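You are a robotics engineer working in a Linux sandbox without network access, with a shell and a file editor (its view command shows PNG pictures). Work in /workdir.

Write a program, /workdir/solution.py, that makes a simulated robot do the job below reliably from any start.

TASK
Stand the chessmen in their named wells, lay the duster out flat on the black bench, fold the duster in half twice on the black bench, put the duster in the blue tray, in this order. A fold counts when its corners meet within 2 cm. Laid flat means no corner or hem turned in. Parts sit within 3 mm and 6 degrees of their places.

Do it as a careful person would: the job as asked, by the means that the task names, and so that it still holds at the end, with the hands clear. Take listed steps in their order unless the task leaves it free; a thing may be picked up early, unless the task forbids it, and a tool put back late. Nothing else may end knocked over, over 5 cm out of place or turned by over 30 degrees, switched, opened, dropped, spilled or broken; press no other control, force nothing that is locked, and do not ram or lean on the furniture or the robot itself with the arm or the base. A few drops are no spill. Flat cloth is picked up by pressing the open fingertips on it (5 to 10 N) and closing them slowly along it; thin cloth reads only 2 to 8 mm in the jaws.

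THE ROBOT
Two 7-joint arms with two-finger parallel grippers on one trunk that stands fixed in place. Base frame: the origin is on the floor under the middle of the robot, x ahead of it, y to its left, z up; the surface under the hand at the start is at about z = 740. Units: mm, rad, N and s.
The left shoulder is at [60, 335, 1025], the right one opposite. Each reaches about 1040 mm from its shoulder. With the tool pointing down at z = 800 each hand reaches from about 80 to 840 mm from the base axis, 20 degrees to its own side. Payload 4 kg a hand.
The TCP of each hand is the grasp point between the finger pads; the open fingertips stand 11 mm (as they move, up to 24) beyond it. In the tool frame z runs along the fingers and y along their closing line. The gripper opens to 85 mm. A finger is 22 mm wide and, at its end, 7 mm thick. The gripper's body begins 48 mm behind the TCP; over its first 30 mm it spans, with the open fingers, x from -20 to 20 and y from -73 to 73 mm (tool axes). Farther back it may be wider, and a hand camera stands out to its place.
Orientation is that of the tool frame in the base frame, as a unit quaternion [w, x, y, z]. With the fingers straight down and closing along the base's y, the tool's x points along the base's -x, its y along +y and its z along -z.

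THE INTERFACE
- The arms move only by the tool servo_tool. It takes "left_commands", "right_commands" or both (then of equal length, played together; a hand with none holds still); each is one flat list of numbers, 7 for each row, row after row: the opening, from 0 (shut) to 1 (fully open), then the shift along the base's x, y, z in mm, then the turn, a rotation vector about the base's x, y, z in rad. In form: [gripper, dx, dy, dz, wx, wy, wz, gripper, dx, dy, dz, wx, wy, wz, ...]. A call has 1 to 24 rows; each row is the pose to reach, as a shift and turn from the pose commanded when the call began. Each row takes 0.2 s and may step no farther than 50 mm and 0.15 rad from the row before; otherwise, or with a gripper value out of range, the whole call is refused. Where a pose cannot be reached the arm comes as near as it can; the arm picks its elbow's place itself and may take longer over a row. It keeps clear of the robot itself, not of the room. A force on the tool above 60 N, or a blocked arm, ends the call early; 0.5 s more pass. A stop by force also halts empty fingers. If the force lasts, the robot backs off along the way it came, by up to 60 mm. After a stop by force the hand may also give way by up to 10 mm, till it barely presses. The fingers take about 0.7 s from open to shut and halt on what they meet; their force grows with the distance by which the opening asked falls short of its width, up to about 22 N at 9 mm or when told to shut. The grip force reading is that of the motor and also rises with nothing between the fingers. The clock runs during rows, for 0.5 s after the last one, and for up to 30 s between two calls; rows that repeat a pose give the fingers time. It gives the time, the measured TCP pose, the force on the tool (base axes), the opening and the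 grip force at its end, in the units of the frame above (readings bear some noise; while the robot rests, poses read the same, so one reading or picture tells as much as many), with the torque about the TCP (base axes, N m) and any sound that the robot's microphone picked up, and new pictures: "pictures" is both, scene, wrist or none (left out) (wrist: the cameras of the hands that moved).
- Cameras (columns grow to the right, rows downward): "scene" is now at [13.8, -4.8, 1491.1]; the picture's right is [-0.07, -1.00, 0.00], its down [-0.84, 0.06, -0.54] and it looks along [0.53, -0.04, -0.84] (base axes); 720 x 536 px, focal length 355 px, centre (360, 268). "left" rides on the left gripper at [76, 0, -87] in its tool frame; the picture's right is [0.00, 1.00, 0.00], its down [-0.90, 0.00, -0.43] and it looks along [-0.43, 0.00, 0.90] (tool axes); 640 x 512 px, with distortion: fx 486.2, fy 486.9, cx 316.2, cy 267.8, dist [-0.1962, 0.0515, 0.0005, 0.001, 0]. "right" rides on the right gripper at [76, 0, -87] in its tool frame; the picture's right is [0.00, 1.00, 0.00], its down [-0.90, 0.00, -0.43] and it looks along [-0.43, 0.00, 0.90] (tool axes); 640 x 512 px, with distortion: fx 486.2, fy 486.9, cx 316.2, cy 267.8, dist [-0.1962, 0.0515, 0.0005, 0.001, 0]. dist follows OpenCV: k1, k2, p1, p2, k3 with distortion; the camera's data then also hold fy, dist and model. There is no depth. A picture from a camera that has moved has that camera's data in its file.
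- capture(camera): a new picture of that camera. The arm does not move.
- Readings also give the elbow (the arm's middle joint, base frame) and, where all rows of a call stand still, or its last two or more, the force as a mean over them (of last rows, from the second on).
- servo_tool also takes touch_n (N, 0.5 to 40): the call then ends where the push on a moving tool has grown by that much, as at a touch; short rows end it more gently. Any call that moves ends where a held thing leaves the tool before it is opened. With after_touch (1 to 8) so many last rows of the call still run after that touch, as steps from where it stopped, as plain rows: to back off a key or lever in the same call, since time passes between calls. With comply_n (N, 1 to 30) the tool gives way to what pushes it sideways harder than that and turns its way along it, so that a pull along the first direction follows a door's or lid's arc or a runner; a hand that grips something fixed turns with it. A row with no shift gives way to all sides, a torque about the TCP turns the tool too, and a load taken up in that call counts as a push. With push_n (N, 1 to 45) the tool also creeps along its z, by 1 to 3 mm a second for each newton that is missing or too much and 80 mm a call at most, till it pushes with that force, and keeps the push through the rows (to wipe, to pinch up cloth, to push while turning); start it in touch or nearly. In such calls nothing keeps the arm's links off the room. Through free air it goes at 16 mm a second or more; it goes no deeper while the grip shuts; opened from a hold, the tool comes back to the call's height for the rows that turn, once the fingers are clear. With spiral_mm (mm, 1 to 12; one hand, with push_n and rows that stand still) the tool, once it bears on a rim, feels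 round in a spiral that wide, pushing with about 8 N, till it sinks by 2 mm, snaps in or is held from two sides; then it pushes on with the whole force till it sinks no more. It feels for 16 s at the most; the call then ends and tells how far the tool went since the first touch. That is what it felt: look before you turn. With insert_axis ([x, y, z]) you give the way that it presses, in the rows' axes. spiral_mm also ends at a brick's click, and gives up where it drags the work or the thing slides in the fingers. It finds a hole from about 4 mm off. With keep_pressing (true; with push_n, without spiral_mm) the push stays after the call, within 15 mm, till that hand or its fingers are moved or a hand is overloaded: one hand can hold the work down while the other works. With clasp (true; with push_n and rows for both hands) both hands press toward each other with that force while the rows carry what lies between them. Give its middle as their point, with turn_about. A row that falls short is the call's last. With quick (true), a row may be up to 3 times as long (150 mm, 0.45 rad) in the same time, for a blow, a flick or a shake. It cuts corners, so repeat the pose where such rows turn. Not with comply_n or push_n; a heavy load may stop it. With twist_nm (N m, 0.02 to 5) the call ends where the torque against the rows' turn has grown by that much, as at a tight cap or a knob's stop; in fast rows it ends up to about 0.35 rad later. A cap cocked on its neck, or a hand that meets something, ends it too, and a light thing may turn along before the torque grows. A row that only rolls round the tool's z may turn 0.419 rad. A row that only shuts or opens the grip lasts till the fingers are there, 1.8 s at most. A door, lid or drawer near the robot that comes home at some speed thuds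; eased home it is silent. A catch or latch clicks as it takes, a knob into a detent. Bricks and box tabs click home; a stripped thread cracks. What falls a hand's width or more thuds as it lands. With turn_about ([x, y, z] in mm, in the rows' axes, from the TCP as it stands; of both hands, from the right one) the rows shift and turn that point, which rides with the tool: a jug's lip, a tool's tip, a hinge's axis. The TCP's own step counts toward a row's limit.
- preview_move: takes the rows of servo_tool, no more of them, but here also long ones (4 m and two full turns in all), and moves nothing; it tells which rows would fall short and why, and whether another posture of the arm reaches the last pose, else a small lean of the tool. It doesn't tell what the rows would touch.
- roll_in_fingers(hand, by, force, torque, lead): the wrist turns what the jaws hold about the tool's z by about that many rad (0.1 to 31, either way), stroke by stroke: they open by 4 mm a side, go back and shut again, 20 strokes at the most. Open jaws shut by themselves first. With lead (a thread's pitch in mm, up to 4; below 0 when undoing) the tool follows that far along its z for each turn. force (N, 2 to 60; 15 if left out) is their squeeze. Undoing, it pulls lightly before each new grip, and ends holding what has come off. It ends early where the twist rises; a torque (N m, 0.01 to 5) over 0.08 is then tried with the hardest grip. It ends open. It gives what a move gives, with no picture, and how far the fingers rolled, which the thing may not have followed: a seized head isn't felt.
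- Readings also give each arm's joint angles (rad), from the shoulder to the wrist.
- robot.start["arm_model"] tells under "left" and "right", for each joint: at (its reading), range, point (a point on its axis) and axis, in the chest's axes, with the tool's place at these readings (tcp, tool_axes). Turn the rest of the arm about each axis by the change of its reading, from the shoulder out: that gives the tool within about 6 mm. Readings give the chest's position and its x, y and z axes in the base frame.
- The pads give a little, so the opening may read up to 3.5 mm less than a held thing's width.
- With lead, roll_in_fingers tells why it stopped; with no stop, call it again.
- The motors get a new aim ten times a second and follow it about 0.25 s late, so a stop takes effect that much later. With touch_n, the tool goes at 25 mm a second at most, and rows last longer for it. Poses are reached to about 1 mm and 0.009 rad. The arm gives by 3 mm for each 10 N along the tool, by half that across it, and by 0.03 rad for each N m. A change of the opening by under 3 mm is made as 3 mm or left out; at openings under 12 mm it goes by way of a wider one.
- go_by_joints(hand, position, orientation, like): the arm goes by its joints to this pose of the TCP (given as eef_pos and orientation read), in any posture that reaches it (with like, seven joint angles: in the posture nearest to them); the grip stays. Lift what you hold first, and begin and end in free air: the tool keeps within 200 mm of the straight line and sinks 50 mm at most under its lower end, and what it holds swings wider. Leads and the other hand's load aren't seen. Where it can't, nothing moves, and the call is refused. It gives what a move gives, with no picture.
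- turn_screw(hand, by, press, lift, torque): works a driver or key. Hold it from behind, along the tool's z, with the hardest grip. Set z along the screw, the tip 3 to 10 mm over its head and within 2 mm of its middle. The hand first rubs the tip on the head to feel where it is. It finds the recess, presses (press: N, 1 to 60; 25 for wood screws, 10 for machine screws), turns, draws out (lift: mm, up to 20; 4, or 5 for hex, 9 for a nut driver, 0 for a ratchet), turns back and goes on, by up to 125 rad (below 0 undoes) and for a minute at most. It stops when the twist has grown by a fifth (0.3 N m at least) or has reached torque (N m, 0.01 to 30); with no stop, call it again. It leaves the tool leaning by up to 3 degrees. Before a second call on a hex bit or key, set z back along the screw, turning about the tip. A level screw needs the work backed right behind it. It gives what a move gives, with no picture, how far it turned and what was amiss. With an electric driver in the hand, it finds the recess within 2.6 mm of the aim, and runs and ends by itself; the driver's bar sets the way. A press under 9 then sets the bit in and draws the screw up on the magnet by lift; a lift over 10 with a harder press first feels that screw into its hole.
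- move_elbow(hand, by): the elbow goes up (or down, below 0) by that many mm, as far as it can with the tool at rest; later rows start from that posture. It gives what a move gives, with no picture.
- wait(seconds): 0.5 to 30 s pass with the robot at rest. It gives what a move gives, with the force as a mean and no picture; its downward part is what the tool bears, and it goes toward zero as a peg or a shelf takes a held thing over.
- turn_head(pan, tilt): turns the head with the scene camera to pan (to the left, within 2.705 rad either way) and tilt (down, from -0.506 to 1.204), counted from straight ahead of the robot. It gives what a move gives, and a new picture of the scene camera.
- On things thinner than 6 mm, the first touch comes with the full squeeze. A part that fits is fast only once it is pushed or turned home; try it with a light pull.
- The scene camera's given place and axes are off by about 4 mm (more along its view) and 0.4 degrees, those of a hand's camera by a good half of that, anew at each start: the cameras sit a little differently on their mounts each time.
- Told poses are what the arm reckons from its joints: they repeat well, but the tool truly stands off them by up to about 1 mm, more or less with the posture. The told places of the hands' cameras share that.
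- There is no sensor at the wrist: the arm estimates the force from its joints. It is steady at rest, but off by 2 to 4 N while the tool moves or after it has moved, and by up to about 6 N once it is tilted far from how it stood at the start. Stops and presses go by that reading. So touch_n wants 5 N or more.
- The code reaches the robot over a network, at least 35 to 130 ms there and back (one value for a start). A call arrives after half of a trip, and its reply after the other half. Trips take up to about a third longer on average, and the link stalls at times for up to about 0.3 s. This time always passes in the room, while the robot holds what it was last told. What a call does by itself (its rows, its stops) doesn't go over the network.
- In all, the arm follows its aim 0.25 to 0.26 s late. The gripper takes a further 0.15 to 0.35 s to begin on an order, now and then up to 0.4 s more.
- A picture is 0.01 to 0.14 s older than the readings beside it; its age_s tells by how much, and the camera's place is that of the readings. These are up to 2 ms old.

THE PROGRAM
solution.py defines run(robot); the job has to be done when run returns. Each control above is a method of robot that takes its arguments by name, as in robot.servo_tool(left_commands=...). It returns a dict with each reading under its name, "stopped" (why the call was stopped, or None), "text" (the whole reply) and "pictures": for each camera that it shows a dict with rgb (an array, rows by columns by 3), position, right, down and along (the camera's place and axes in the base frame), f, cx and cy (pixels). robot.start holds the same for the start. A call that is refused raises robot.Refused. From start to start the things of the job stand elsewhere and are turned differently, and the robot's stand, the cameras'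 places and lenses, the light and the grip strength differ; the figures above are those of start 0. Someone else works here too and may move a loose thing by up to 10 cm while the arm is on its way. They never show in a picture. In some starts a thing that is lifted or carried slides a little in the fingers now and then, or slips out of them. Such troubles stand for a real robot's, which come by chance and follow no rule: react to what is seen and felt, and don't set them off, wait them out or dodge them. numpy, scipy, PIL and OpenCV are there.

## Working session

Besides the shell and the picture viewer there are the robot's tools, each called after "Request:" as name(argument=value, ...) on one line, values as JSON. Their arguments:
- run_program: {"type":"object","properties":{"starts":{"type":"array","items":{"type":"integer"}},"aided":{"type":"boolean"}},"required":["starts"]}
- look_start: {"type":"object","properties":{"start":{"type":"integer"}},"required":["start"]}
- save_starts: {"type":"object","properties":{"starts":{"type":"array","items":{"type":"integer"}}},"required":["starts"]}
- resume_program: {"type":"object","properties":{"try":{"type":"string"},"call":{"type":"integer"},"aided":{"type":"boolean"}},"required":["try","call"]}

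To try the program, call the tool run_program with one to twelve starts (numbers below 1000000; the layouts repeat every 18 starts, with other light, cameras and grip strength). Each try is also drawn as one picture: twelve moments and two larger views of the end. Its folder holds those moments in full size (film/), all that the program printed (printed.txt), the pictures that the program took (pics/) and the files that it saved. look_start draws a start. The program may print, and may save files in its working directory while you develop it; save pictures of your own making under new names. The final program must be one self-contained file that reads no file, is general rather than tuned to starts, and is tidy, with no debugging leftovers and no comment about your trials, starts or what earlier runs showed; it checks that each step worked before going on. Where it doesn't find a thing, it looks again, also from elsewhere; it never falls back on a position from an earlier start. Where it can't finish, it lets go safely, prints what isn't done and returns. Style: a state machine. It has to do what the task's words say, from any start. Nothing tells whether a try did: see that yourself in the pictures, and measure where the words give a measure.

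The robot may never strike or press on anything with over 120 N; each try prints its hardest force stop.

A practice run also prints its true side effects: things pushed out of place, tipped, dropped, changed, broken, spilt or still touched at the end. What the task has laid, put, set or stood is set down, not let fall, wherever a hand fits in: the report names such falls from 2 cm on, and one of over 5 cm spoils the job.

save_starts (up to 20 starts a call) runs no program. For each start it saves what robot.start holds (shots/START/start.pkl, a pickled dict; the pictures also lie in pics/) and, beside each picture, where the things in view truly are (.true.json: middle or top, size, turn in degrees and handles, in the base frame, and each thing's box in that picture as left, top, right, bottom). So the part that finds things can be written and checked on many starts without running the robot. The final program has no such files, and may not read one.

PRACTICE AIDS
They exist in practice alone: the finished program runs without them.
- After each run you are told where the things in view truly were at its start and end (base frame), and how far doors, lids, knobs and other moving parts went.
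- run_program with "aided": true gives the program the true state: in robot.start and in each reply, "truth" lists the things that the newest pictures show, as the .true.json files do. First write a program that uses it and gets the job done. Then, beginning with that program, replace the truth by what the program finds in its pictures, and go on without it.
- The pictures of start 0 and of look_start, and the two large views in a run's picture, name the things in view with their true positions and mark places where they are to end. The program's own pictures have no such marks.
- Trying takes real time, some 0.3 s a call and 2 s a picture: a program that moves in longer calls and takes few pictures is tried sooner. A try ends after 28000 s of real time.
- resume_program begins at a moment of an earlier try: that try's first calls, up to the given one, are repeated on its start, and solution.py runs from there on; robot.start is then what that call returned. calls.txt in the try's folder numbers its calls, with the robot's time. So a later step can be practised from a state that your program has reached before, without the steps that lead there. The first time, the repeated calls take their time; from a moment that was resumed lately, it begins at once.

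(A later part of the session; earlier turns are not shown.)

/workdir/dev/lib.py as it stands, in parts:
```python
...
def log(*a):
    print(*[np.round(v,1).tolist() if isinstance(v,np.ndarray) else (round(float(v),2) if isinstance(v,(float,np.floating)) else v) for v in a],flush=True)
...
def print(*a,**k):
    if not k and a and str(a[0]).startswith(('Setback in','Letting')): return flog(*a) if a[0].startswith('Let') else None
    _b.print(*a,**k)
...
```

```bash
cd /workdir && cat src/h_duster.py
```

```text
# ---------------------------------------------------------------- the duster's shape

SIDE = 290.0
FLAT_SIDE = 293.0  # as its outline measures when it lies flat
CLOTH_Z = BENCH_Z + 1.0


def fit_line(points):
    """A point on the best line, its direction (first point to last) and the points' scatter."""
    middle = points.mean(0)
    direction = np.linalg.svd(points - middle, full_matrices=False)[2][0]
    direction *= np.sign(direction @ (points[-1] - points[0])) or 1
    return middle, direction, np.std((points - middle) @ left_of(direction))


def crossing(a, along_a, b, along_b):
    slant = left_of(along_a) @ along_b
    return b + along_b * (left_of(along_a) @ (a - b)) / (slant if abs(slant) > 0.05 else 0.05)


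class Spot:
    """A place on the duster's outline: a corner or a piece of hem, unless `doubt` is high."""

    def __init__(self, index, place, hems, marks, scales):
        self.index, self.place, self.hems, self.marks = index, place, hems, np.array(marks)
        self.inward = unit(left_of(hems[1] - hems[0]))
        self.is_tip = hems[0] @ hems[1] > -0.9
        self.doubt = float(np.sum(np.log1p((self.marks / scales) ** 2)) + self.is_tip * 10 * max(abs(marks[0]) - 0.3, 0))


def weave(view, yellow):
    """The cloth's fine texture, free of shading and of even contrast."""
    inside = ndimage.binary_erosion(yellow).astype(np.float32)
    shade = np.log(view.rgb[..., :2].mean(2, dtype=np.float32) + 10) * inside

    def smoothed(sigma):
        return cv2.GaussianBlur(shade, (0, 0), sigma) / (cv2.GaussianBlur(inside, (0, 0), sigma) + 1e-4)

    texture = (smoothed(0.8) - smoothed(2.8)) * inside
    return texture / np.sqrt(cv2.GaussianBlur(texture ** 2, (0, 0), 3.5) + 1e-5)


class Stereo:
    """Several views of the duster; `hidden` marks for each what the fingers cover."""

    def __init__(self, views, hidden):
        self.views, self.masks = views, [yellow_mask(view) for view in views]
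        self.layers = [np.dstack([weave(view, mask), signed_distance(mask | covered | ~view.valid),
                                  view.valid & ~covered]).astype(np.float32)
                       for view, mask, covered in zip(views, self.masks, hidden)]

    def compare(self, points):
        """For each point: how well the views agree on the weave there, how many pixels it lies
        outside the duster in any of them, and how many of them show it."""
        texture, outside, known = np.moveaxis(
            [view.sample(layer, points) for view, layer in zip(self.views, self.layers)], -1, 0)
        count, outside = known.sum(0), outside.max(0)
        agreement = (texture.sum(0) ** 2 - (texture ** 2).sum(0)) / np.maximum(count * (count - 1), 6)
        return agreement * ((outside <= 0) & (count > 1.5)), outside, count


class Shape:
    """The duster on the bench, from several views: its outline and its height everywhere."""

    def __init__(self, stereo, around):
        places = np.concatenate([view.on_plane(np.argwhere(mask)[::20, ::-1], CLOTH_Z)[:, :2]
                                 for view, mask in zip(stereo.views, stereo.masks)])
        places = places[np.abs(places - around).max(1) < 330]
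        if len(places) < 100:
            raise Setback('the duster is not to be seen')
        self.plan = plan = Plan(np.round(places.min(0)) - 25, np.round(places.max(0)) + 25, 1.0)
        levels = np.cumsum(np.linspace(1.2, 2.6, 42)) - 5.2
        matches, inside = [], np.zeros(plan.shape, bool)
        for level in levels:
            match, outside, count = stereo.compare(at_height(plan.points, CLOTH_Z + level))
            weight = cv2.GaussianBlur(np.float32((outside <= 0) & (count > 1.5)), (0, 0), 3.5) + 0.15
            match = (cv2.GaussianBlur(match, (0, 0), 3.5) + 0.4 * cv2.GaussianBlur(match, (0, 0), 9)) / weight
            matches.append(np.where(outside < 1.5, match, -1))
            inside |= (outside <= 0) & (count > 0.5 + (level > 2)) & (level > -1)
        found = blobs(inside, 2000)
        if not found:
            raise Setback('the duster is not to be seen')
        self.mask = np.zeros(plan.shape, bool)
        self.mask[found[0][:, 1], found[0][:, 0]] = True
        self.mask = ndimage.binary_fill_holes(self.mask)
        self.area, self.centre = float(self.mask.sum()), plan.places(found[0].mean(0))
        self.outline = self._outline()
        self.height = self._height(np.array(matches), levels)
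        chords = np.roll(self.outline, -6, 0) - np.roll(self.outline, 6, 0)
        bearings = np.arctan2(chords[:, 1], chords[:, 0])
        self.bend = wrap(np.roll(bearings, -6) - np.roll(bearings, 6))
        self.inward = heading(bearings + np.pi / 2).T
        self.rim = np.median([self.height_at(self.outline + depth * self.inward) for depth in (4, 8, 12)], 0)

    def _height(self, matches, levels):
        """The best matching level in each cell, counted from where the cloth lies lowest."""
        best = np.clip(matches.argmax(0), 1, len(levels) - 2)
        before, top, after = (np.take_along_axis(matches, best[None] + k, 0)[0] for k in (-1, 0, 1))
        between = np.clip(0.5 * (before - after) / np.minimum(before + after - 2 * top, -1e-6), -0.5, 0.5)
        height = cv2.medianBlur(np.interp(best + between, np.arange(len(levels)), levels).astype(np.float32), 5)
        core = ndimage.binary_erosion(self.mask, iterations=3)
        height = height[tuple(ndimage.distance_transform_edt(~core, return_distances=False, return_indices=True))]
        low = height[core & (height < 2.0)]
        self.floor = float(np.percentile(low, 35)) if len(low) > 1500 else 0.0
        return height - self.floor

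    def _outline(self):
        """The outline, counter-clockwise, a point to the millimetre."""
        contours, _ = cv2.findContours(self.mask.astype(np.uint8), cv2.RETR_EXTERNAL, cv2.CHAIN_APPROX_NONE)
        points = ndimage.gaussian_filter1d(self.plan.places(max(contours, key=len)[:, 0]), 1.0, 0, mode='wrap')
        if cv2.contourArea(points.astype(np.float32), True) < 0:
            points = points[::-1]
        loop = np.concatenate([points, points[:1]])
        marks = np.append(0, np.cumsum(np.linalg.norm(np.diff(loop, axis=0), axis=1)))
        return np.stack([np.interp(np.arange(0, marks[-1] - 0.5), marks, c) for c in loop.T], 1)

    def stretch(self, first, last):
        return self.outline[np.arange(first, last) % len(self.outline)]

    def covers(self, points):
        return self.plan.value(self.mask, points) > 0.5

    def height_at(self, points):
        return self.plan.value(self.height, points)

    @property
    def surface(self):
        sparse = self.mask[::6, ::6]
        return at_height(self.plan.points[::6, ::6][sparse], CLOTH_Z + self.height[::6, ::6][sparse])

    def corners(self):
        """The corners of the four-sided figure that fits the outline, counter-clockwise."""
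        corners = cv2.boxPoints(cv2.minAreaRect(self.outline.astype(np.float32))).astype(float)
        if cv2.contourArea(corners.astype(np.float32), True) < 0:
            corners = corners[::-1]
        for reach in (30, 14, 8):
            lines = []
            for a, b in zip(corners, np.roll(corners, -1, 0)):
                along = unit(b - a)
                run, off = (self.outline - a) @ along / np.linalg.norm(b - a), (self.outline - a) @ left_of(along)
                near = (np.abs(run - 0.5) < 0.42) & (np.abs(off) < reach)
                lines.append(fit_line(self.outline[near])[:2] if near.sum() > 30 else (a, along))
            corners = np.array([crossing(*lines[k - 1], *lines[k]) for k in range(4)])
        return corners

    def clear_of(self, creases, points, margins=(40, 40)):
        """Which of the points are farther than the margins from the creases on these sides."""
        clear, corners = np.ones(points.shape[:-1], bool), self.corners()
        for side, margin in zip(creases, margins):
            clear &= points @ side < (corners @ side).max() - margin
        return clear

    def relief(self, creases, margins=(40, 40)):
        """How far the cloth stands above its low parts away from the creases: at the most, and on average."""
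        cells = ndimage.binary_erosion(self.mask, iterations=4) & self.clear_of(creases, self.plan.points, margins)
        heights = np.append(self.height[cells], 0)
        top, low = np.percentile(heights, [99.5, 10])
        return top - low, heights.mean() - low

    def untidiness(self, creases):
        """Under one if the duster lies flat, or neatly folded with creases on these sides: its outline is
        then a full rectangle of the right size, sharp at the duster's own corners, and nothing stands up."""
        corners, folds = self.corners(), len(creases)
        sides = np.roll(corners, -1, 0) - corners
        lengths = np.linalg.norm(sides, axis=1)
        excess = np.sort(lengths) - FLAT_SIDE / np.array([(1, 1, 1, 1), (2, 2, 1, 1), (2, 2, 2, 2)][folds])
        beyond = np.max([(self.outline - a) @ -left_of(unit(side)) for a, side in zip(corners, sides)], 0)
        missing = np.linalg.norm(self.outline - corners[:, None], axis=2).min(1)
        skew = np.sum(sides * np.roll(sides, 1, 0), 1) / (lengths * np.roll(lengths, 1))
        top, bulge = self.relief(creases)
        marks = [excess.max() / (11, 13, 8.5)[folds], -excess.min() / (11, 11, 20)[folds],
                 np.max(np.abs(beyond) / np.where(self.clear_of(creases, self.outline), (8, 8, 6.5)[folds], 16)),
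                 np.max(missing / np.where(self.clear_of(creases, corners), (7, 8.5, 6)[folds], 22)),
                 np.abs(skew).max() / (0.1, 0.12, 0.18)[folds], top / (12, 11.5, 24)[folds],
                 (1 - 2 ** folds * self.area / FLAT_SIDE ** 2) / (0.009, 0.07, 0.13)[folds]]
        if folds == 2:  # the end of the first crease may stand up; a curled corner or a tuck underneath may not
            marks += [self.relief(creases, (85, 40))[0] / 10.5, bulge / 4.6]
        flog('  untidy',folds,np.round(marks,2).tolist(),lengths) #DBG
        return max(marks)

    def has_moved(self, view, hidden):
        """Whether a new view shows the duster elsewhere."""
        cells, heights = self.plan.points[self.mask], self.height[self.mask]
        points = np.concatenate([at_height(cells, CLOTH_Z + share * heights) for share in (0, 0.5, 1)])
        pixels = np.round(view.project(points)).astype(int)
        pixels = pixels[((pixels >= 0) & (pixels < view.valid.shape[::-1])).all(1)]
        expected = np.zeros(view.valid.shape, bool)
        expected[pixels[:, 1], pixels[:, 0]] = True
        expected, yellow, clear = grow(expected, 3), yellow_mask(view), view.valid & ~grow(hidden, 14)
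        wrong = (expected & ~grow(yellow, 16)) | (yellow & ~grow(expected, 12))
        flog('  moved?',np.sum(wrong & clear)/max(np.sum(expected & clear),1),np.sum(expected & clear)) #DBG
        return np.sum(wrong & clear) > 0.08 * np.sum(expected & clear) + 1500

    def tips(self):
        before = self.outline - np.roll(self.outline, 14, 0)
        after = np.roll(self.outline, -14, 0) - self.outline
        bend = wrap(np.arctan2(*after.T[::-1]) - np.arctan2(*before.T[::-1]))
        peaks = (bend == ndimage.maximum_filter1d(bend, 25, mode='wrap')) & (bend > 0.6)
        return sorted((self._tip(k) for k in np.flatnonzero(peaks)), key=lambda tip: tip.doubt)

    def _tip(self, k):
        sides = self.stretch(k - 30, k - 3)[::-1], self.stretch(k + 4, k + 31)
        (a, along_a, scatter_a), (b, along_b, scatter_b) = map(fit_line, sides)
        angle = np.arccos(np.clip(along_a @ along_b, -1, 1))
        rounding = np.linalg.norm(self.stretch(k - 4, k + 5) - crossing(a, along_a, b, along_b), axis=1).min()
        steps = Plan((4, 4), (36, 36), 2).points.reshape(-1, 2)
        heights = self.height_at(self.outline[k] + steps[steps.sum(1) < 52] @ [along_a, along_b])
        marks = [angle - np.pi / 2, max(rounding - 1.5, 0), max(scatter_a, scatter_b),
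                 max(np.median(heights), 0), np.subtract(*np.percentile(heights, [90, 10]))]
        return Spot(k, self.outline[k], (along_a, along_b), marks, [0.22, 1.6, 0.6, 2.5, 4.0])

    def hems(self):
        """Spots along the outline where it runs straight and low."""
        spots, steps = [], Plan((-18, 4), (19, 44), 2).points.reshape(-1, 2)
        for k in range(0, len(self.outline), 10):
            _, along, scatter = fit_line(self.stretch(k - 16, k + 17))
            heights = self.height_at(self.outline[k] + steps @ [along, left_of(along)])
            marks = [scatter, max(np.median(heights), 0), np.subtract(*np.percentile(heights, [90, 10]))]
            if scatter < 1.0 and self.rim[k] < 6:
                spots.append(Spot(k, self.outline[k], (-along, along), marks, [0.6, 2.5, 5.0]))
        return spots

    def joined(self, a, b):
        """Whether one smooth, low hem runs counter-clockwise from spot `a` to spot `b`."""
        length = (b.index - a.index) % len(self.outline)
        between = (a.index + np.arange(16 * a.is_tip, length - 16 * b.is_tip)) % len(self.outline)
        return 40 < length < SIDE + 20 and np.abs(self.bend[between]).max() < 0.3 and np.median(self.rim[between]) < 3.2

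    def folds_facing(self, way):
        """How many millimetres of the outline are folds that face this way or the opposite one."""
        return np.sum(np.clip((self.rim - 2) / 3, 0, 1) * (self.inward @ way) ** 4)
```

```bash
cd /workdir && cat src/z_job.py; cat dev/seq2.py; cat dev/zoom.py; cat dev/snaps.py
```

```text
# ---------------------------------------------------------------- the whole job

PATIENCE = 7  # setbacks in a row after which a part of the job is given up
MISREADINGS = (ValueError, IndexError, np.linalg.LinAlgError, cv2.error)


class Job(Chess, Cloth):
    """The state machine. A state is a method that returns the next state, or None at the end of its part."""

    def __init__(self, robot):
        super().__init__(robot)
        self.clearings = 0

    def prepare(self):
        """Finds the bench's edge and the things on it, and measures the tray."""
        self.park()
        self.front = find_front_edge(self.body.aim_head((480, -100, BENCH_Z)))
        self.survey_bench()
        self.calibrate_on_tray()

    def clear_stand(self):
        """Takes the duster out of the way if it lies against the stand or keeps a chessman from being taken."""
        found = self.survey_bench()
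        if self.heap is None or self.failures > 1:
            self.heap = None
            shape = self.examine_at(middle_of(self.spot_duster()))
            near = [np.linalg.norm(shape.outline - place, axis=1).min() < 60 for place in self.loose_places()]
            hinders = self.failures > 3 and (any(near) or len(self.men) < len(WELLS))
            flog('clear?',found and self.stand.distance(shape.outline).min(),near) #DBG
            if self.clearings < 3 and (not found or self.stand.distance(shape.outline).min() < 12 or hinders):
                self.move_duster()
                self.clearings += 1
                return self.clear_stand
            self.heap = shape.surface
            self.park(self.right)
        return self.look_closer(found)

    def recover(self):
        """Sets down whatever the hands hold and raises them."""
        if self.held and self.left.opening < 4:
            self.held = None
        try:
            if self.held:
                self.put_aside()
            self.put_down()
        except Setback as setback:
            print(f'Letting go on the spot: {setback}.')
            self.let_go()
        apart = at_height(self.left.position - self.right.position, 0)
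        aside = max(280 - np.linalg.norm(apart), 0) / 2 * unit(apart)
        rises = {arm: max(BENCH_Z + 175 - arm.position[2], 0) * UP for arm in self.body.arms}
        if any(rise.any() for rise in rises.values()) or aside.any():
            shares = [(t, 0) for t in np.arange(1, 7) / 6] + [(1, t) for t in np.arange(1, 5) / 4]
            self.body.servo({arm: [[arm.grip / FULL_OPENING, *up * rise + out * arm.side * aside, 0, 0, 0] for up, out in shares]
                             for arm, rise in rises.items()})
        for arm in self.body.arms:
            arm.straighten()

    def let_go(self):
        """Lowers the hands that hold something till they touch, and opens them."""
        holding = self.holding()
        if holding:
            drop = min(arm.fingertips[2] for arm in holding) - BENCH_Z - 5
            rows = [[0, 0, 0, -depth, 0, 0, 0] for depth in np.linspace(0, drop, 24)]
            self.body.servo({arm: rows for arm in holding}, touch_n=7)
        for arm in holding:
            arm.set_grip(arm.opening + 20)
        self.held = None

    def work(self, first, most_states):
        """Runs the states from `first` on, and again after each setback. Tells whether they came to their end."""
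        state, self.failures = first, 0
        for _ in range(most_states):
            try:
                flog('STATE',state.__name__,'t',self.body.readings['t'],'rt',_time.time()-_T0) #DBG
                save_state(self,state) #DBG
                state = state()
            except (Setback, *MISREADINGS) as setback:
                print(f'Setback in {state.__name__}: {setback}.')
                setback_log(self,setback) #DBG
                state, self.failures = first, self.failures + 1
                with contextlib.suppress(Setback):
                    self.recover()
            if state is None or self.failures > PATIENCE:
                break
        with contextlib.suppress(Setback):
            self.recover()
        return state is None

    def run(self):
        chess_done = duster_done = False
        if self.work(self.prepare, 10):
            self.work(self.clear_stand, 150)
            duster_done = self.work(self.find_duster, 160)
            chess_done = self.work(self.survey, 50)
        with contextlib.suppress(Setback):
            self.park()
        if not chess_done:
            print(f'Not done: only {len(self.seated)} of the {len(WELLS)} chessmen are seen to stand in their wells.')
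        if not duster_done:
            print('Not done: the duster does not lie in the tray, laid flat and folded twice.')
        if chess_done and duster_done:
            print('Done.')


def run(robot):
    Job(robot).run()
import re,sys,glob,json,numpy as np,cv2
# seq2.py RUN_startS[:first-last] ...: the scans in order, with the step that led to each
ims=[]
for arg in sys.argv[1:]:
    name,*r=arg.split(':'); lo,hi=map(int,r[0].split('-')) if r else (0,99); d=f'runs/{name}/'; info=[]
    for l in open(d+'log.txt'):
        w=l.split()
        if not w: continue
        if w[0]=='STATE' and w[1] not in('examine','spread'): info=[w[1][:6]]
        if w[0]=='spread': info=[w[3]]
        if w[0]=='stretched' and info: info+=[f'w{float(w[1]):.0f} T{float(w[2]):.1f} o{w[3]},{w[4]}']
        if w[:2]==['fit','in']: info+=[f'f{w[2]},{float(w[3]):.0f}']
        if w[0]=='scan' and w[1]!='by':
            if lo<=int(w[1])<=hi:
                a=cv2.imread(d+f'scan{int(w[1]):02d}.png'); im=cv2.resize(np.vstack([a[20:420,20:-20],a[460:-20,20:-20]]),(228,456),interpolation=cv2.INTER_AREA); im=cv2.copyMakeBorder(im,30,0,0,0,0)
                cv2.putText(im,f'{name[9:]}-{w[1]} a{float(w[3])*100:.0f} '+' '.join(info[:1]+info[2:]),(3,12),0,.45,(255,255,255),1);cv2.putText(im,' '.join(info[1:2]),(3,27),0,.45,(255,255,255),1); ims.append(im)
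            info=[]
n=min(8,len(ims))
while len(ims)%n: ims.append(ims[0]*0)
cv2.imwrite('pics/m.png',np.vstack([np.hstack(ims[i:i+n]) for i in range(0,len(ims),n)]))
import sys; sys.path.insert(0,'dev')
import lib; from lib import *
lib._LOG.append(open('/dev/null','w'))
# zoom.py RUN_startS:scan ... : enlarged picture and heights
ims=[]; half=int(sys.argv[1])
for a in sys.argv[2:]:
    run,n=a.split(':'); views,hidden,c,t=load_scan(f'runs/{run}/scan{int(n):02d}.pkl'); s=Shape(Stereo(views,hidden),c)
    im=draw_shape(s,views,np.array(t['own_corners']),half=half); im=cv2.resize(im,(380,760),interpolation=cv2.INTER_CUBIC); cv2.putText(im,a,(3,16),0,.55,(255,255,255),2); ims.append(im)
sheet(ims,min(len(ims),5))
import sys,glob,cv2,numpy as np
# snaps.py RUN [pattern]: one row per start with the snapshots and the scans after folds
rows=[]
for d in sorted(glob.glob(f'runs/{sys.argv[1]}*'),key=lambda f:int(f.split('start')[1])):
    F=[f for f in sorted(glob.glob(d+'/snap*.png')) if len(sys.argv)<3 or any(k in f for k in sys.argv[2].split(','))]
    for f in F:
        im=cv2.imread(f); cv2.putText(im,d.split('start')[1],(3,194),0,.6,(0,255,0),2); rows.append(im)
n=6; rows=rows[:48]
while len(rows)%n: rows.append(rows[0]*0)
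cv2.imwrite('pics/m.png',np.vstack([np.hstack(rows[i:i+n]) for i in range(0,len(rows),n)]))
```

```bash
cd /workdir && grep -E "untidy|spread|scan [0-9]" runs/063_start41/log.txt | cut -c1-260 | tail -48; python3 dev/seq2.py 063_start41:4-19
```

```text
STATE spread t 710.4 rt 1223.63
 spread -2.12 1.62 CC- ([645.0, -191.0], 3.4) ([644.0, 91.0], 3.2)
scan 11 area 1.01 floor -0.57 true 0.98 [[343.0, -176.0, 741.0], [636.0, -195.0, 741.0], [633.0, 99.0, 741.0], [365.0, 102.0, 754.0]] t 765.8 rt 1315.63
  untidy 0 [0.66, 1.24, 1.08, 1.8, 0.81, 1.05, 1.07] [300.2, 296.2, 279.4, 291.1]
STATE spread t 765.8 rt 1315.85
 spread -3.46 3.02 CC- ([343.0, -173.0], 0.8) ([634.0, -192.0], 1.0)
scan 12 area 1.01 floor -0.39 true 0.99 [[626.0, -180.0, 741.0], [632.0, 109.0, 741.0], [340.0, 102.0, 742.0], [353.0, -181.0, 754.0]] t 831.9 rt 1438.79
  untidy 0 [0.32, 0.74, 1.13, 1.84, 0.54, 0.55, 0.85] [289.7, 284.9, 296.5, 295.3]
STATE spread t 831.9 rt 1438.99
 spread -2.21 2.1 CC- ([633.0, 109.0], 1.5) ([341.0, 103.0], 1.3)
scan 13 area 0.99 floor -1.1 true 0.97 [[369.0, -180.0, 741.0], [660.0, -173.0, 741.0], [645.0, 109.0, 742.0], [366.0, 99.0, 753.0]] t 886.3 rt 1530.17
  untidy 0 [0.1, 1.18, 1.08, 1.77, 0.31, 0.92, 3.17] [294.1, 289.5, 290.1, 280.0]
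STATE spread t 886.3 rt 1530.29
 spread -1.79 1.62 CC- ([656.0, -171.0], 3.6) ([642.0, 108.0], 2.7)
scan 14 area 1.01 floor -0.47 true 0.98 [[353.0, -170.0, 741.0], [642.0, -167.0, 741.0], [633.0, 120.0, 741.0], [351.0, 111.0, 753.0]] t 944.1 rt 1625.19
  untidy 0 [0.07, 0.67, 1.01, 1.67, 0.11, 0.63, 1.61] [293.8, 288.2, 293.0, 285.7]
STATE spread t 944.1 rt 1625.3
 spread -3.3 2.59 CC- ([353.0, -167.0], 1.3) ([641.0, -165.0], 1.2)
scan 15 area 1.03 floor -1.24 true 0.99 [[633.0, -196.0, 741.0], [627.0, 101.0, 741.0], [333.0, 94.0, 742.0], [352.0, -190.0, 754.0]] t 1012.1 rt 1746.08
  untidy 0 [0.26, 0.17, 0.83, 1.35, 0.15, 0.49, -1.2] [293.8, 291.1, 294.8, 295.9]
STATE spread t 1012.1 rt 1746.22
 spread -3.12 1.81 CC- ([626.0, 99.0], 1.5) ([335.0, 93.0], 1.1)
scan 16 area 1.01 floor -0.73 true 0.99 [[354.0, -190.0, 741.0], [645.0, -190.0, 741.0], [643.0, 99.0, 741.0], [359.0, 94.0, 753.0]] t 1072.9 rt 1858.74
  untidy 0 [0.11, 0.45, 1.04, 1.71, 0.09, 0.66, 1.28] [292.1, 288.5, 294.2, 288.1]
STATE spread t 1072.9 rt 1858.94
 spread -6.52 2.89 CC- ([355.0, -189.0], 0.9) ([642.0, -189.0], 2.4)
scan 17 area 1.04 floor -0.44 true 1.0 [[637.0, -191.0, 741.0], [625.0, 106.0, 741.0], [333.0, 94.0, 743.0], [351.0, -188.0, 753.0]] t 1132.0 rt 1983.57
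  untidy 0 [0.54, 0.41, 0.83, 1.33, 0.41, 0.6, -1.6] [288.5, 299.0, 298.2, 292.5]
STATE spread t 1132.0 rt 1983.73
 spread -2.52 1.64 CC- ([637.0, -190.0], 1.0) ([625.0, 103.0], 2.0)
scan 18 area 1.02 floor -0.78 true 1.0 [[638.0, -201.0, 741.0], [642.0, 88.0, 741.0], [347.0, 93.0, 741.0], [361.0, -195.0, 753.0]] t 1183.4 rt 2088.46
  untidy 0 [0.13, 0.89, 0.96, 1.53, 0.22, 0.92, 0.59] [283.2, 294.3, 294.4, 294.4]
STATE spread t 1183.4 rt 2088.61
 spread -3.86 1.82 CC- ([640.0, 86.0], 0.7) ([347.0, 90.0], 0.8)
scan 19 area 1.03 floor -0.86 true 1.0 [[336.0, -190.0, 741.0], [630.0, -192.0, 741.0], [633.0, 104.0, 741.0], [348.0, 96.0, 753.0]] t 1235.2 rt 2189.42
  untidy 0 [0.56, 0.33, 0.85, 1.41, 0.26, 0.64, -0.93] [292.9, 299.1, 289.4, 292.4]
STATE spread t 1235.2 rt 2189.58
 spread -7.55 2.81 CC- ([337.0, -190.0], 1.1) ([628.0, -191.0], 2.6)
scan 20 area 1.03 floor -0.81 true 1.0 [[630.0, -195.0, 741.0], [638.0, 100.0, 741.0], [342.0, 105.0, 741.0], [349.0, -183.0, 753.0]] t 1288.0 rt 2286.5
  untidy 0 [0.45, 0.33, 0.93, 1.48, 0.28, 0.62, -1.39] [289.4, 297.9, 297.4, 291.7]
STATE spread t 1288.0 rt 2286.7
 spread -4.38 2.07 CC- ([639.0, 100.0], 0.9) ([345.0, 105.0], 0.9)
scan 21 area 1.0 floor -1.03 true 0.98 [[345.0, -188.0, 741.0], [635.0, -188.0, 741.0], [632.0, 101.0, 742.0], [350.0, 96.0, 753.0]] t 1342.6 rt 2378.81
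  untidy 0 [0.15, 0.65, 1.02, 1.54, 0.15, 0.59, 2.05] [289.4, 288.4, 294.6, 285.8]
STATE spread t 1342.6 rt 2379.14
 spread -2.58 2.68 CC- ([347.0, -187.0], 1.1) ([632.0, -187.0], 2.0)
scan 22 area 1.02 floor -0.11 true 0.99 [[633.0, -192.0, 741.0], [625.0, 100.0, 741.0], [335.0, 93.0, 743.0], [348.0, -189.0, 753.0]] t 1400.7 rt 2487.0
  untidy 0 [0.43, 0.43, 1.01, 1.66, 0.42, 0.84, -0.39] [288.5, 297.5, 297.7, 288.2]
```

View /workdir/pics/m.png

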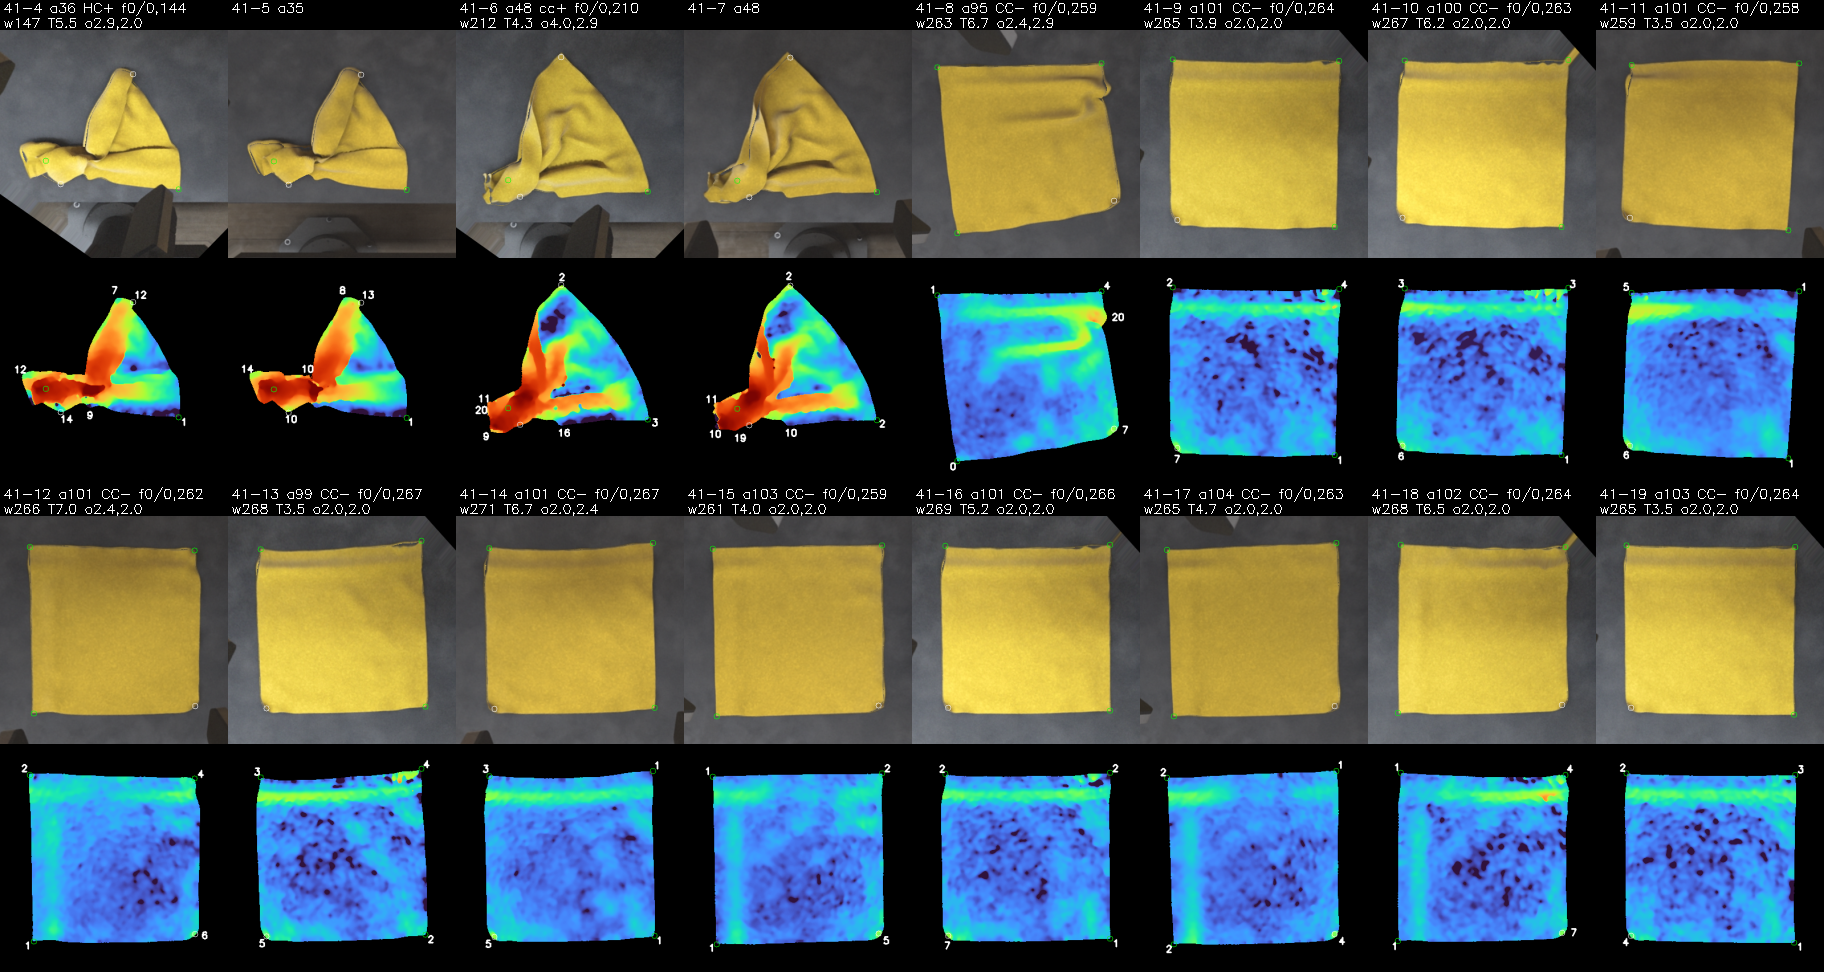

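```bash
cd /workdir && grep -nE "STATE (first|second|square|put|move|find)|untidy [12]|scan [0-9]|hang|tray margin|SETBACK|pinched|arch" runs/063_start66/log.txt | cut -c1-230 | tail -62; python3 dev/seq2.py 063_start66:8-17
```

```text
382:  untidy 1 [0.19, 0.24, 0.34, 0.45, 0.3, 0.48, 0.02] [144.4, 293.1, 143.8, 295.5]
383:STATE second_fold t 837.1 rt 1234.63
384: hang 6.18 1.86 2 [456.5, -66.0] 0 0.2 1
387:  pinched right [441.1, -250.9] 54 2.4
388:  snap arch call 510 l [443.3, -133.2, 763.4] 59.9 r [441.1, -244.5, 793.9] 2.4 [[-122, -12, -14], [-124, -13, -22], [125, -8, -22], [121, -6, -22]]
389:  arch 18 42.5
391:  snap arch call 519 l [442.8, -134.6, 763.6] 60.5 r [441.3, -238.9, 806.1] 2.4 [[-108, -2, -16], [-111, -5, -23], [112, 1, -23], [106, 3, -23]]
392:  arch 18 65.0
395:  snap hang call 529 l [181.8, -5.9, 911.8] 3.5 r [182.1, -125.3, 912.9] 2.4 [[-26, 146, -83], [-3, 137, -102], [9, 147, -101], [15, 141, -91]]
399:scan 11 area 0.25 floor 0.0 true 0.26 [[373.0, 26.0, 754.0], [372.0, 26.0, 743.0], [375.0, 35.0, 743.0], [390.0, 29.0, 741.0]] t 937.8 rt 1501.12
404:  untidy 2 [0.42, 0.31, 0.29, 0.22, 0.41, 0.51, 0.05, 1.14, 0.68] [145.7, 140.3, 144.9, 150.1]
405:STATE square_up t 937.8 rt 1501.25
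406: hang 2.89 1.86 1 [456.5, -44.0] 0 0.2 17
408:  pinched right [492.7, -50.4] 34 3.2
410:  snap hang call 555 l [451.8, 378.6, 988.6] 85.3 r [180.0, -43.9, 913.3] 3.2 [[-36, 41, -115], [-1, 37, -132], [0, 47, -132], [4, 41, -129]]
414:scan 12 area 0.26 floor 0.0 true 0.27 [[334.0, 1.0, 754.0], [331.0, 0.0, 743.0], [333.0, 7.0, 743.0], [334.0, 1.0, 741.0]] t 983.7 rt 1598.74
419:  untidy 2 [0.22, 0.15, 0.33, 0.48, 0.14, 0.42, -0.03, 0.98, 0.45] [148.4, 146.5, 143.5, 145.3]
422:  tray margin 326.86
423:STATE put_in_tray t 1006.9 rt 1612.69
424: hang 1.87 0 1 [493.3, -407.9] 0 0.1 0
426:  pinched right [471.2, -45.0] 34 3.2
428:  snap hang call 587 l [452.2, 380.2, 988.7] 85.3 r [277.9, -407.9, 909.8] 3.2 [[-22, 43, -121], [-1, 39, -133], [-2, 47, -133], [5, 42, -132]]
432:scan 13 area 0.25 floor 0.0 true 0.26 [[371.0, -364.0, 760.0], [366.0, -365.0, 747.0], [369.0, -357.0, 748.0], [371.0, -361.0, 746.0]] t 1044.7 rt 1723.42
437:  untidy 2 [0.05, 0.26, 0.23, 0.22, 0.17, 0.49, 0.13, 1.18, 0.56] [147.0, 144.5, 141.4, 144.1]
439:  tray margin -34.27
440:STATE put_in_tray t 1062.4 rt 1735.94
441: hang 1.87 0 1 [493.3, -407.6] 0 0.1 0
443:  pinched right [505.4, -408.6] 34 4.3
445:  snap hang call 616 l [452.0, 380.6, 989.6] 85.3 r [277.7, -407.6, 910.3] 4.3 [[-20, 53, -121], [-4, 50, -134], [-3, 55, -134], [-2, 49, -129]]
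450:scan 14 area 0.25 floor 0.0 true 0.26 [[374.0, -356.0, 760.0], [368.0, -356.0, 747.0], [369.0, -351.0, 747.0], [374.0, -354.0, 746.0]] t 1108.7 rt 1825.2
455:  untidy 2 [-0.13, 0.13, 0.3, 0.51, 0.16, 0.47, 0.1, 1.06, 0.48] [145.1, 144.0, 143.8, 145.4]
457:  tray margin -29.32
458:STATE put_in_tray t 1122.5 rt 1834.96
459:SETBACK Setback('the hands cannot take the duster where it lies') t 1122.5 call 635
460:STATE find_duster t 1122.5 rt 1835.34
468:scan 15 area 0.25 floor 0.0 true 0.26 [[374.0, -356.0, 760.0], [368.0, -356.0, 747.0], [369.0, -351.0, 747.0], [374.0, -354.0, 746.0]] t 1157.8 rt 1866.61
473:  untidy 2 [-0.13, 0.1, 0.42, 0.63, 0.15, 0.45, 0.06, 1.03, 0.47] [145.3, 144.5, 144.5, 145.4]
475:  tray margin -28.25
476:STATE put_in_tray t 1169.8 rt 1876.88
477:SETBACK Setback('the hands cannot take the duster where it lies') t 1169.8 call 656
478:STATE find_duster t 1169.8 rt 1876.98
485:scan 16 area 0.25 floor 0.0 true 0.26 [[374.0, -356.0, 760.0], [368.0, -356.0, 747.0], [369.0, -351.0, 747.0], [374.0, -354.0, 746.0]] t 1200.6 rt 1907.51
490:  untidy 2 [-0.09, 0.16, 0.4, 0.59, 0.16, 0.47, 0.1, 1.07, 0.5] [144.7, 144.7, 143.2, 145.7]
492:  tray margin -28.9
493:STATE put_in_tray t 1213.8 rt 1918.01
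494:SETBACK Setback('the hands cannot take the duster where it lies') t 1213.8 call 676
495:STATE find_duster t 1213.8 rt 1918.23
502:scan 17 area 0.25 floor 0.0 true 0.26 [[374.0, -356.0, 760.0], [368.0, -356.0, 747.0], [369.0, -351.0, 747.0], [374.0, -354.0, 746.0]] t 1243.7 rt 1947.25
507:  untidy 2 [-0.05, 0.16, 0.41, 0.68, 0.16, 0.47, 0.08, 1.11, 0.52] [144.7, 145.0, 143.3, 146.1]
509:  tray margin -29.32
510:STATE put_in_tray t 1256.8 rt 1959.25
511: hang 3.06 0.48 1 [490.5, -415.6] -7 0.1 -4
513:  pinched right [494.3, -406.2] 54 3.5
515:  snap hang call 707 l [452.4, 380.3, 988.9] 85.3 r [276.7, -389.3, 909.5] 3.5 [[-1, 83, -67], [2, 51, -128], [3, 57, -128], [13, 48, -127]]
519:scan 18 area 0.27 floor 0.0 true 0.28 [[428.0, -327.0, 758.0], [377.0, -344.0, 747.0], [379.0, -341.0, 747.0], [381.0, -347.0, 745.0]] t 1290.4 rt 2049.54
525:  untidy 2 [2.38, 0.13, 2.74, 3.35, 0.74, 0.64, -0.47, 1.21, 0.8] [150.0, 143.8, 147.9, 166.7]
526:STATE move_duster t 1290.4 rt 2049.73
528:  pinched right [441.0, -422.0] 56 3.5
531:scan 19 area 0.22 floor 0.41 true 0.23 [[280.0, 2.0, 756.0], [329.0, -37.0, 741.0], [332.0, -30.0, 741.0], [366.0, -114.0, 741.0]] t 1336.6 rt 2156.25
541:  pinched right [296.6, -36.9] 56 11.9
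545:scan 20 area 0.24 floor -1.58 true 0.26 [[655.0, -154.0, 758.0], [604.0, -178.0, 741.0], [622.0, -182.0, 741.0], [407.0, -195.0, 741.0]] t 1390.2 rt 2289.37
555:  pinched left [590.9, -186.3] 56 2.4
```

View /workdir/pics/m.png

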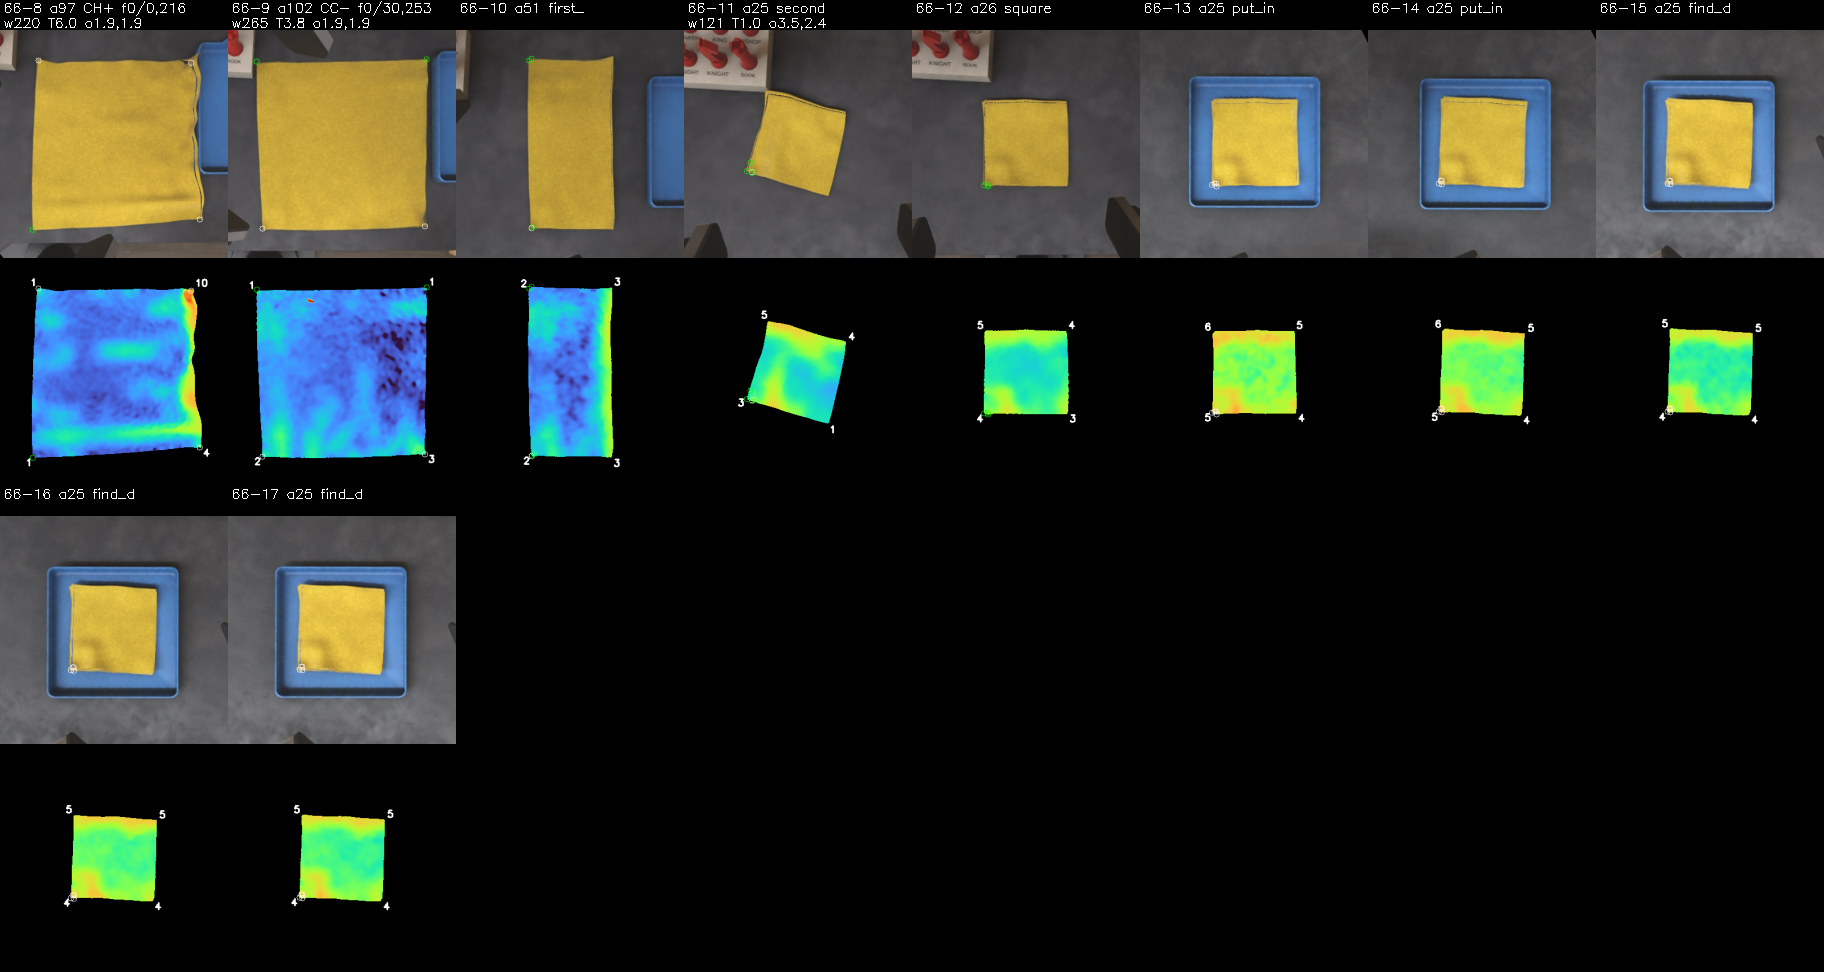

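```bash
cd /workdir && cat > dev/t_mark.py <<'EOF'
import re,glob,ast,numpy as np,sys
rows=[]
for f in sorted(glob.glob('runs/0[56]*/log.txt')):
    if int(f[5:8])<int(sys.argv[1]): continue
    C=None; st=''
    for l in open(f):
        w=l.split()
        if not w: continue
        if w[0]=='STATE' and w[1]!='examine': st=w[1]
        if w[0]=='scan' and w[1]!='by':
            m=re.search(r'(\[\[.*\]\])',l); C=np.array(ast.literal_eval(m.group(1))) if m else None; n=w[1]
        if w[:2]==['untidy','2'] and C is not None:
            m=ast.literal_eval(re.search(r'(\[.*?\])',l).group(1))
            if len(m)==9: rows.append((max(m),np.linalg.norm(C[:,None]-C,axis=2).max(),f[5:-8],n,st,m,np.ptp(C[:,2])))
rows.sort(key=lambda r:r[0])
for r in rows:
    if r[0]>0.8 and r[0]<2.5 or (r[1]>17 and r[0]<2.5): print(f'{r[0]:.2f} k{np.argmax(r[5])} gap {r[1]:.0f} dz {r[6]:.0f}',*r[2:6])
print(len(rows))
EOF
python3 dev/t_mark.py 55
```

```text
0.54 k3 gap 19 dz 2 063_start49 11 second_fold [0.51, 0.19, 0.38, 0.54, 0.41, 0.2, -0.01, 0.39, 0.38]
0.72 k5 gap 20 dz 1 062_start64 11 second_fold [0.02, 0.24, 0.23, 0.15, 0.22, 0.72, 0.04, 0.39, 0.71]
0.73 k3 gap 20 dz 5 062_start38 12 second_fold [0.58, 0.2, 0.46, 0.73, 0.35, 0.59, -0.16, 0.6, 0.61]
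0.73 k5 gap 19 dz 9 062_start61 11 second_fold [0.15, 0.18, 0.32, 0.53, 0.32, 0.73, 0.04, 0.44, 0.43]
0.83 k7 gap 54 dz 9 062_start48 17 find_duster [0.63, 0.3, 0.59, 0.75, 0.31, 0.37, -0.14, 0.83, 0.67]
0.84 k7 gap 13 dz 7 062_start38 14 square_up [0.27, 0.07, 0.23, 0.4, 0.2, 0.52, -0.18, 0.84, 0.49]
0.85 k7 gap 12 dz 8 062_start21 13 second_fold [0.38, 0.31, 0.52, 0.74, 0.64, 0.76, 0.08, 0.85, 0.78]
0.88 k3 gap 14 dz 2 062_start52 10 second_fold [0.4, 0.22, 0.63, 0.88, 0.29, 0.36, 0.03, 0.83, 0.49]
0.88 k0 gap 15 dz 14 063_start35 9 put_in_tray [0.88, 0.25, 0.5, 0.73, 0.33, 0.25, -0.0, 0.54, 0.35]
0.90 k7 gap 17 dz 11 062_start36 46 second_fold [0.48, 0.16, 0.4, 0.67, 0.35, 0.38, -0.08, 0.9, 0.59]
0.90 k0 gap 18 dz 13 063_start35 8 second_fold [0.9, 0.28, 0.54, 0.87, 0.43, 0.27, -0.15, 0.48, 0.49]
0.94 k3 gap 15 dz 2 062_start26 14 put_in_tray [0.29, 0.25, 0.68, 0.94, 0.48, 0.55, 0.03, 0.47, 0.64]
0.96 k0 gap 14 dz 3 063_start82 14 put_in_tray [0.96, 0.21, 0.6, 0.87, 0.38, 0.3, -0.09, 0.74, 0.36]
0.98 k7 gap 13 dz 13 063_start66 12 square_up [0.22, 0.15, 0.33, 0.48, 0.14, 0.42, -0.03, 0.98, 0.45]
0.98 k0 gap 16 dz 2 063_start82 13 second_fold [0.98, 0.08, 0.64, 0.94, 0.35, 0.26, -0.17, 0.6, 0.4]
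1.02 k7 gap 23 dz 12 062_start21 14 square_up [0.43, 0.12, 0.42, 0.56, 0.29, 0.86, -0.16, 1.02, 0.98]
1.03 k7 gap 15 dz 14 063_start66 15 find_duster [-0.13, 0.1, 0.42, 0.63, 0.15, 0.45, 0.06, 1.03, 0.47]
1.05 k7 gap 15 dz 7 062_start38 13 square_up [0.74, 0.09, 0.28, 0.39, 0.22, 0.54, -0.16, 1.05, 0.63]
1.05 k7 gap 54 dz 8 062_start48 16 second_fold [0.7, 0.39, 0.86, 0.67, 0.56, 0.45, -0.11, 1.05, 0.84]
1.06 k8 gap 13 dz 3 062_start26 10 second_fold [0.27, 0.22, 0.29, 0.23, 0.45, 0.6, 0.14, 0.81, 1.06]
1.06 k7 gap 15 dz 14 063_start66 14 put_in_tray [-0.13, 0.13, 0.3, 0.51, 0.16, 0.47, 0.1, 1.06, 0.48]
1.07 k7 gap 15 dz 14 063_start66 16 find_duster [-0.09, 0.16, 0.4, 0.59, 0.16, 0.47, 0.1, 1.07, 0.5]
1.09 k3 gap 12 dz 3 062_start48 31 second_fold [0.61, 0.26, 0.72, 1.09, 0.42, 0.37, -0.17, 0.76, 0.72]
1.10 k3 gap 17 dz 2 062_start26 13 put_in_tray [0.23, 0.25, 0.77, 1.1, 0.44, 0.54, 0.13, 0.45, 0.59]
1.11 k3 gap 43 dz 14 062_start58 12 find_duster [0.44, 0.28, 0.98, 1.11, 0.37, 0.3, 0.02, 0.63, 0.3]
1.11 k7 gap 15 dz 14 063_start66 17 find_duster [-0.05, 0.16, 0.41, 0.68, 0.16, 0.47, 0.08, 1.11, 0.52]
1.12 k3 gap 17 dz 2 062_start26 12 put_in_tray [0.27, 0.28, 0.76, 1.12, 0.42, 0.49, 0.08, 0.5, 0.56]
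1.14 k7 gap 14 dz 8 062_start21 16 put_in_tray [0.33, 0.15, 0.39, 0.62, 0.21, 0.56, -0.15, 1.14, 0.64]
1.14 k7 gap 12 dz 8 062_start21 18 put_in_tray [0.49, 0.1, 0.51, 0.78, 0.21, 0.51, -0.22, 1.14, 0.62]
1.14 k5 gap 21 dz 8 062_start61 12 square_up [0.2, 0.19, 0.32, 0.49, 0.44, 1.14, -0.02, 0.59, 0.71]
1.14 k7 gap 22 dz 13 063_start66 11 second_fold [0.42, 0.31, 0.29, 0.22, 0.41, 0.51, 0.05, 1.14, 0.68]
1.18 k7 gap 14 dz 14 063_start66 13 put_in_tray [0.05, 0.26, 0.23, 0.22, 0.17, 0.49, 0.13, 1.18, 0.56]
1.21 k0 gap 20 dz 2 062_start21 39 put_in_tray [1.21, 0.28, 0.56, 0.91, 0.49, 0.6, -0.09, 1.17, 0.94]
1.24 k7 gap 21 dz 14 062_start58 10 second_fold [0.27, 0.25, 0.77, 0.83, 0.19, 0.63, -0.0, 1.24, 0.55]
1.26 k7 gap 15 dz 10 062_start21 17 put_in_tray [0.43, 0.19, 0.49, 0.8, 0.17, 0.58, -0.15, 1.26, 0.69]
1.47 k7 gap 34 dz 14 062_start58 11 find_duster [0.73, 0.22, 0.93, 1.11, 0.41, 0.65, -0.05, 1.47, 0.44]
1.53 k0 gap 16 dz 3 062_start21 40 put_in_tray [1.53, 0.23, 1.0, 1.42, 0.48, 0.47, -0.19, 0.66, 0.43]
1.81 k7 gap 33 dz 10 063_start54 23 second_fold [1.06, 0.29, 0.94, 0.84, 0.87, 0.83, -0.06, 1.81, 1.3]
1.83 k0 gap 45 dz 16 062_start58 13 square_up [1.83, 0.3, 0.41, 0.66, 0.96, 0.96, -0.25, 1.23, 0.71]
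2.09 k8 gap 24 dz 1 063_start44 19 second_fold [0.85, 0.76, 0.55, 0.47, 0.69, 1.14, 0.34, 1.65, 2.09]
2.31 k7 gap 47 dz 5 062_start48 32 square_up [0.31, 0.39, 0.69, 1.13, 0.26, 1.26, 0.04, 2.31, 1.96]
73
```

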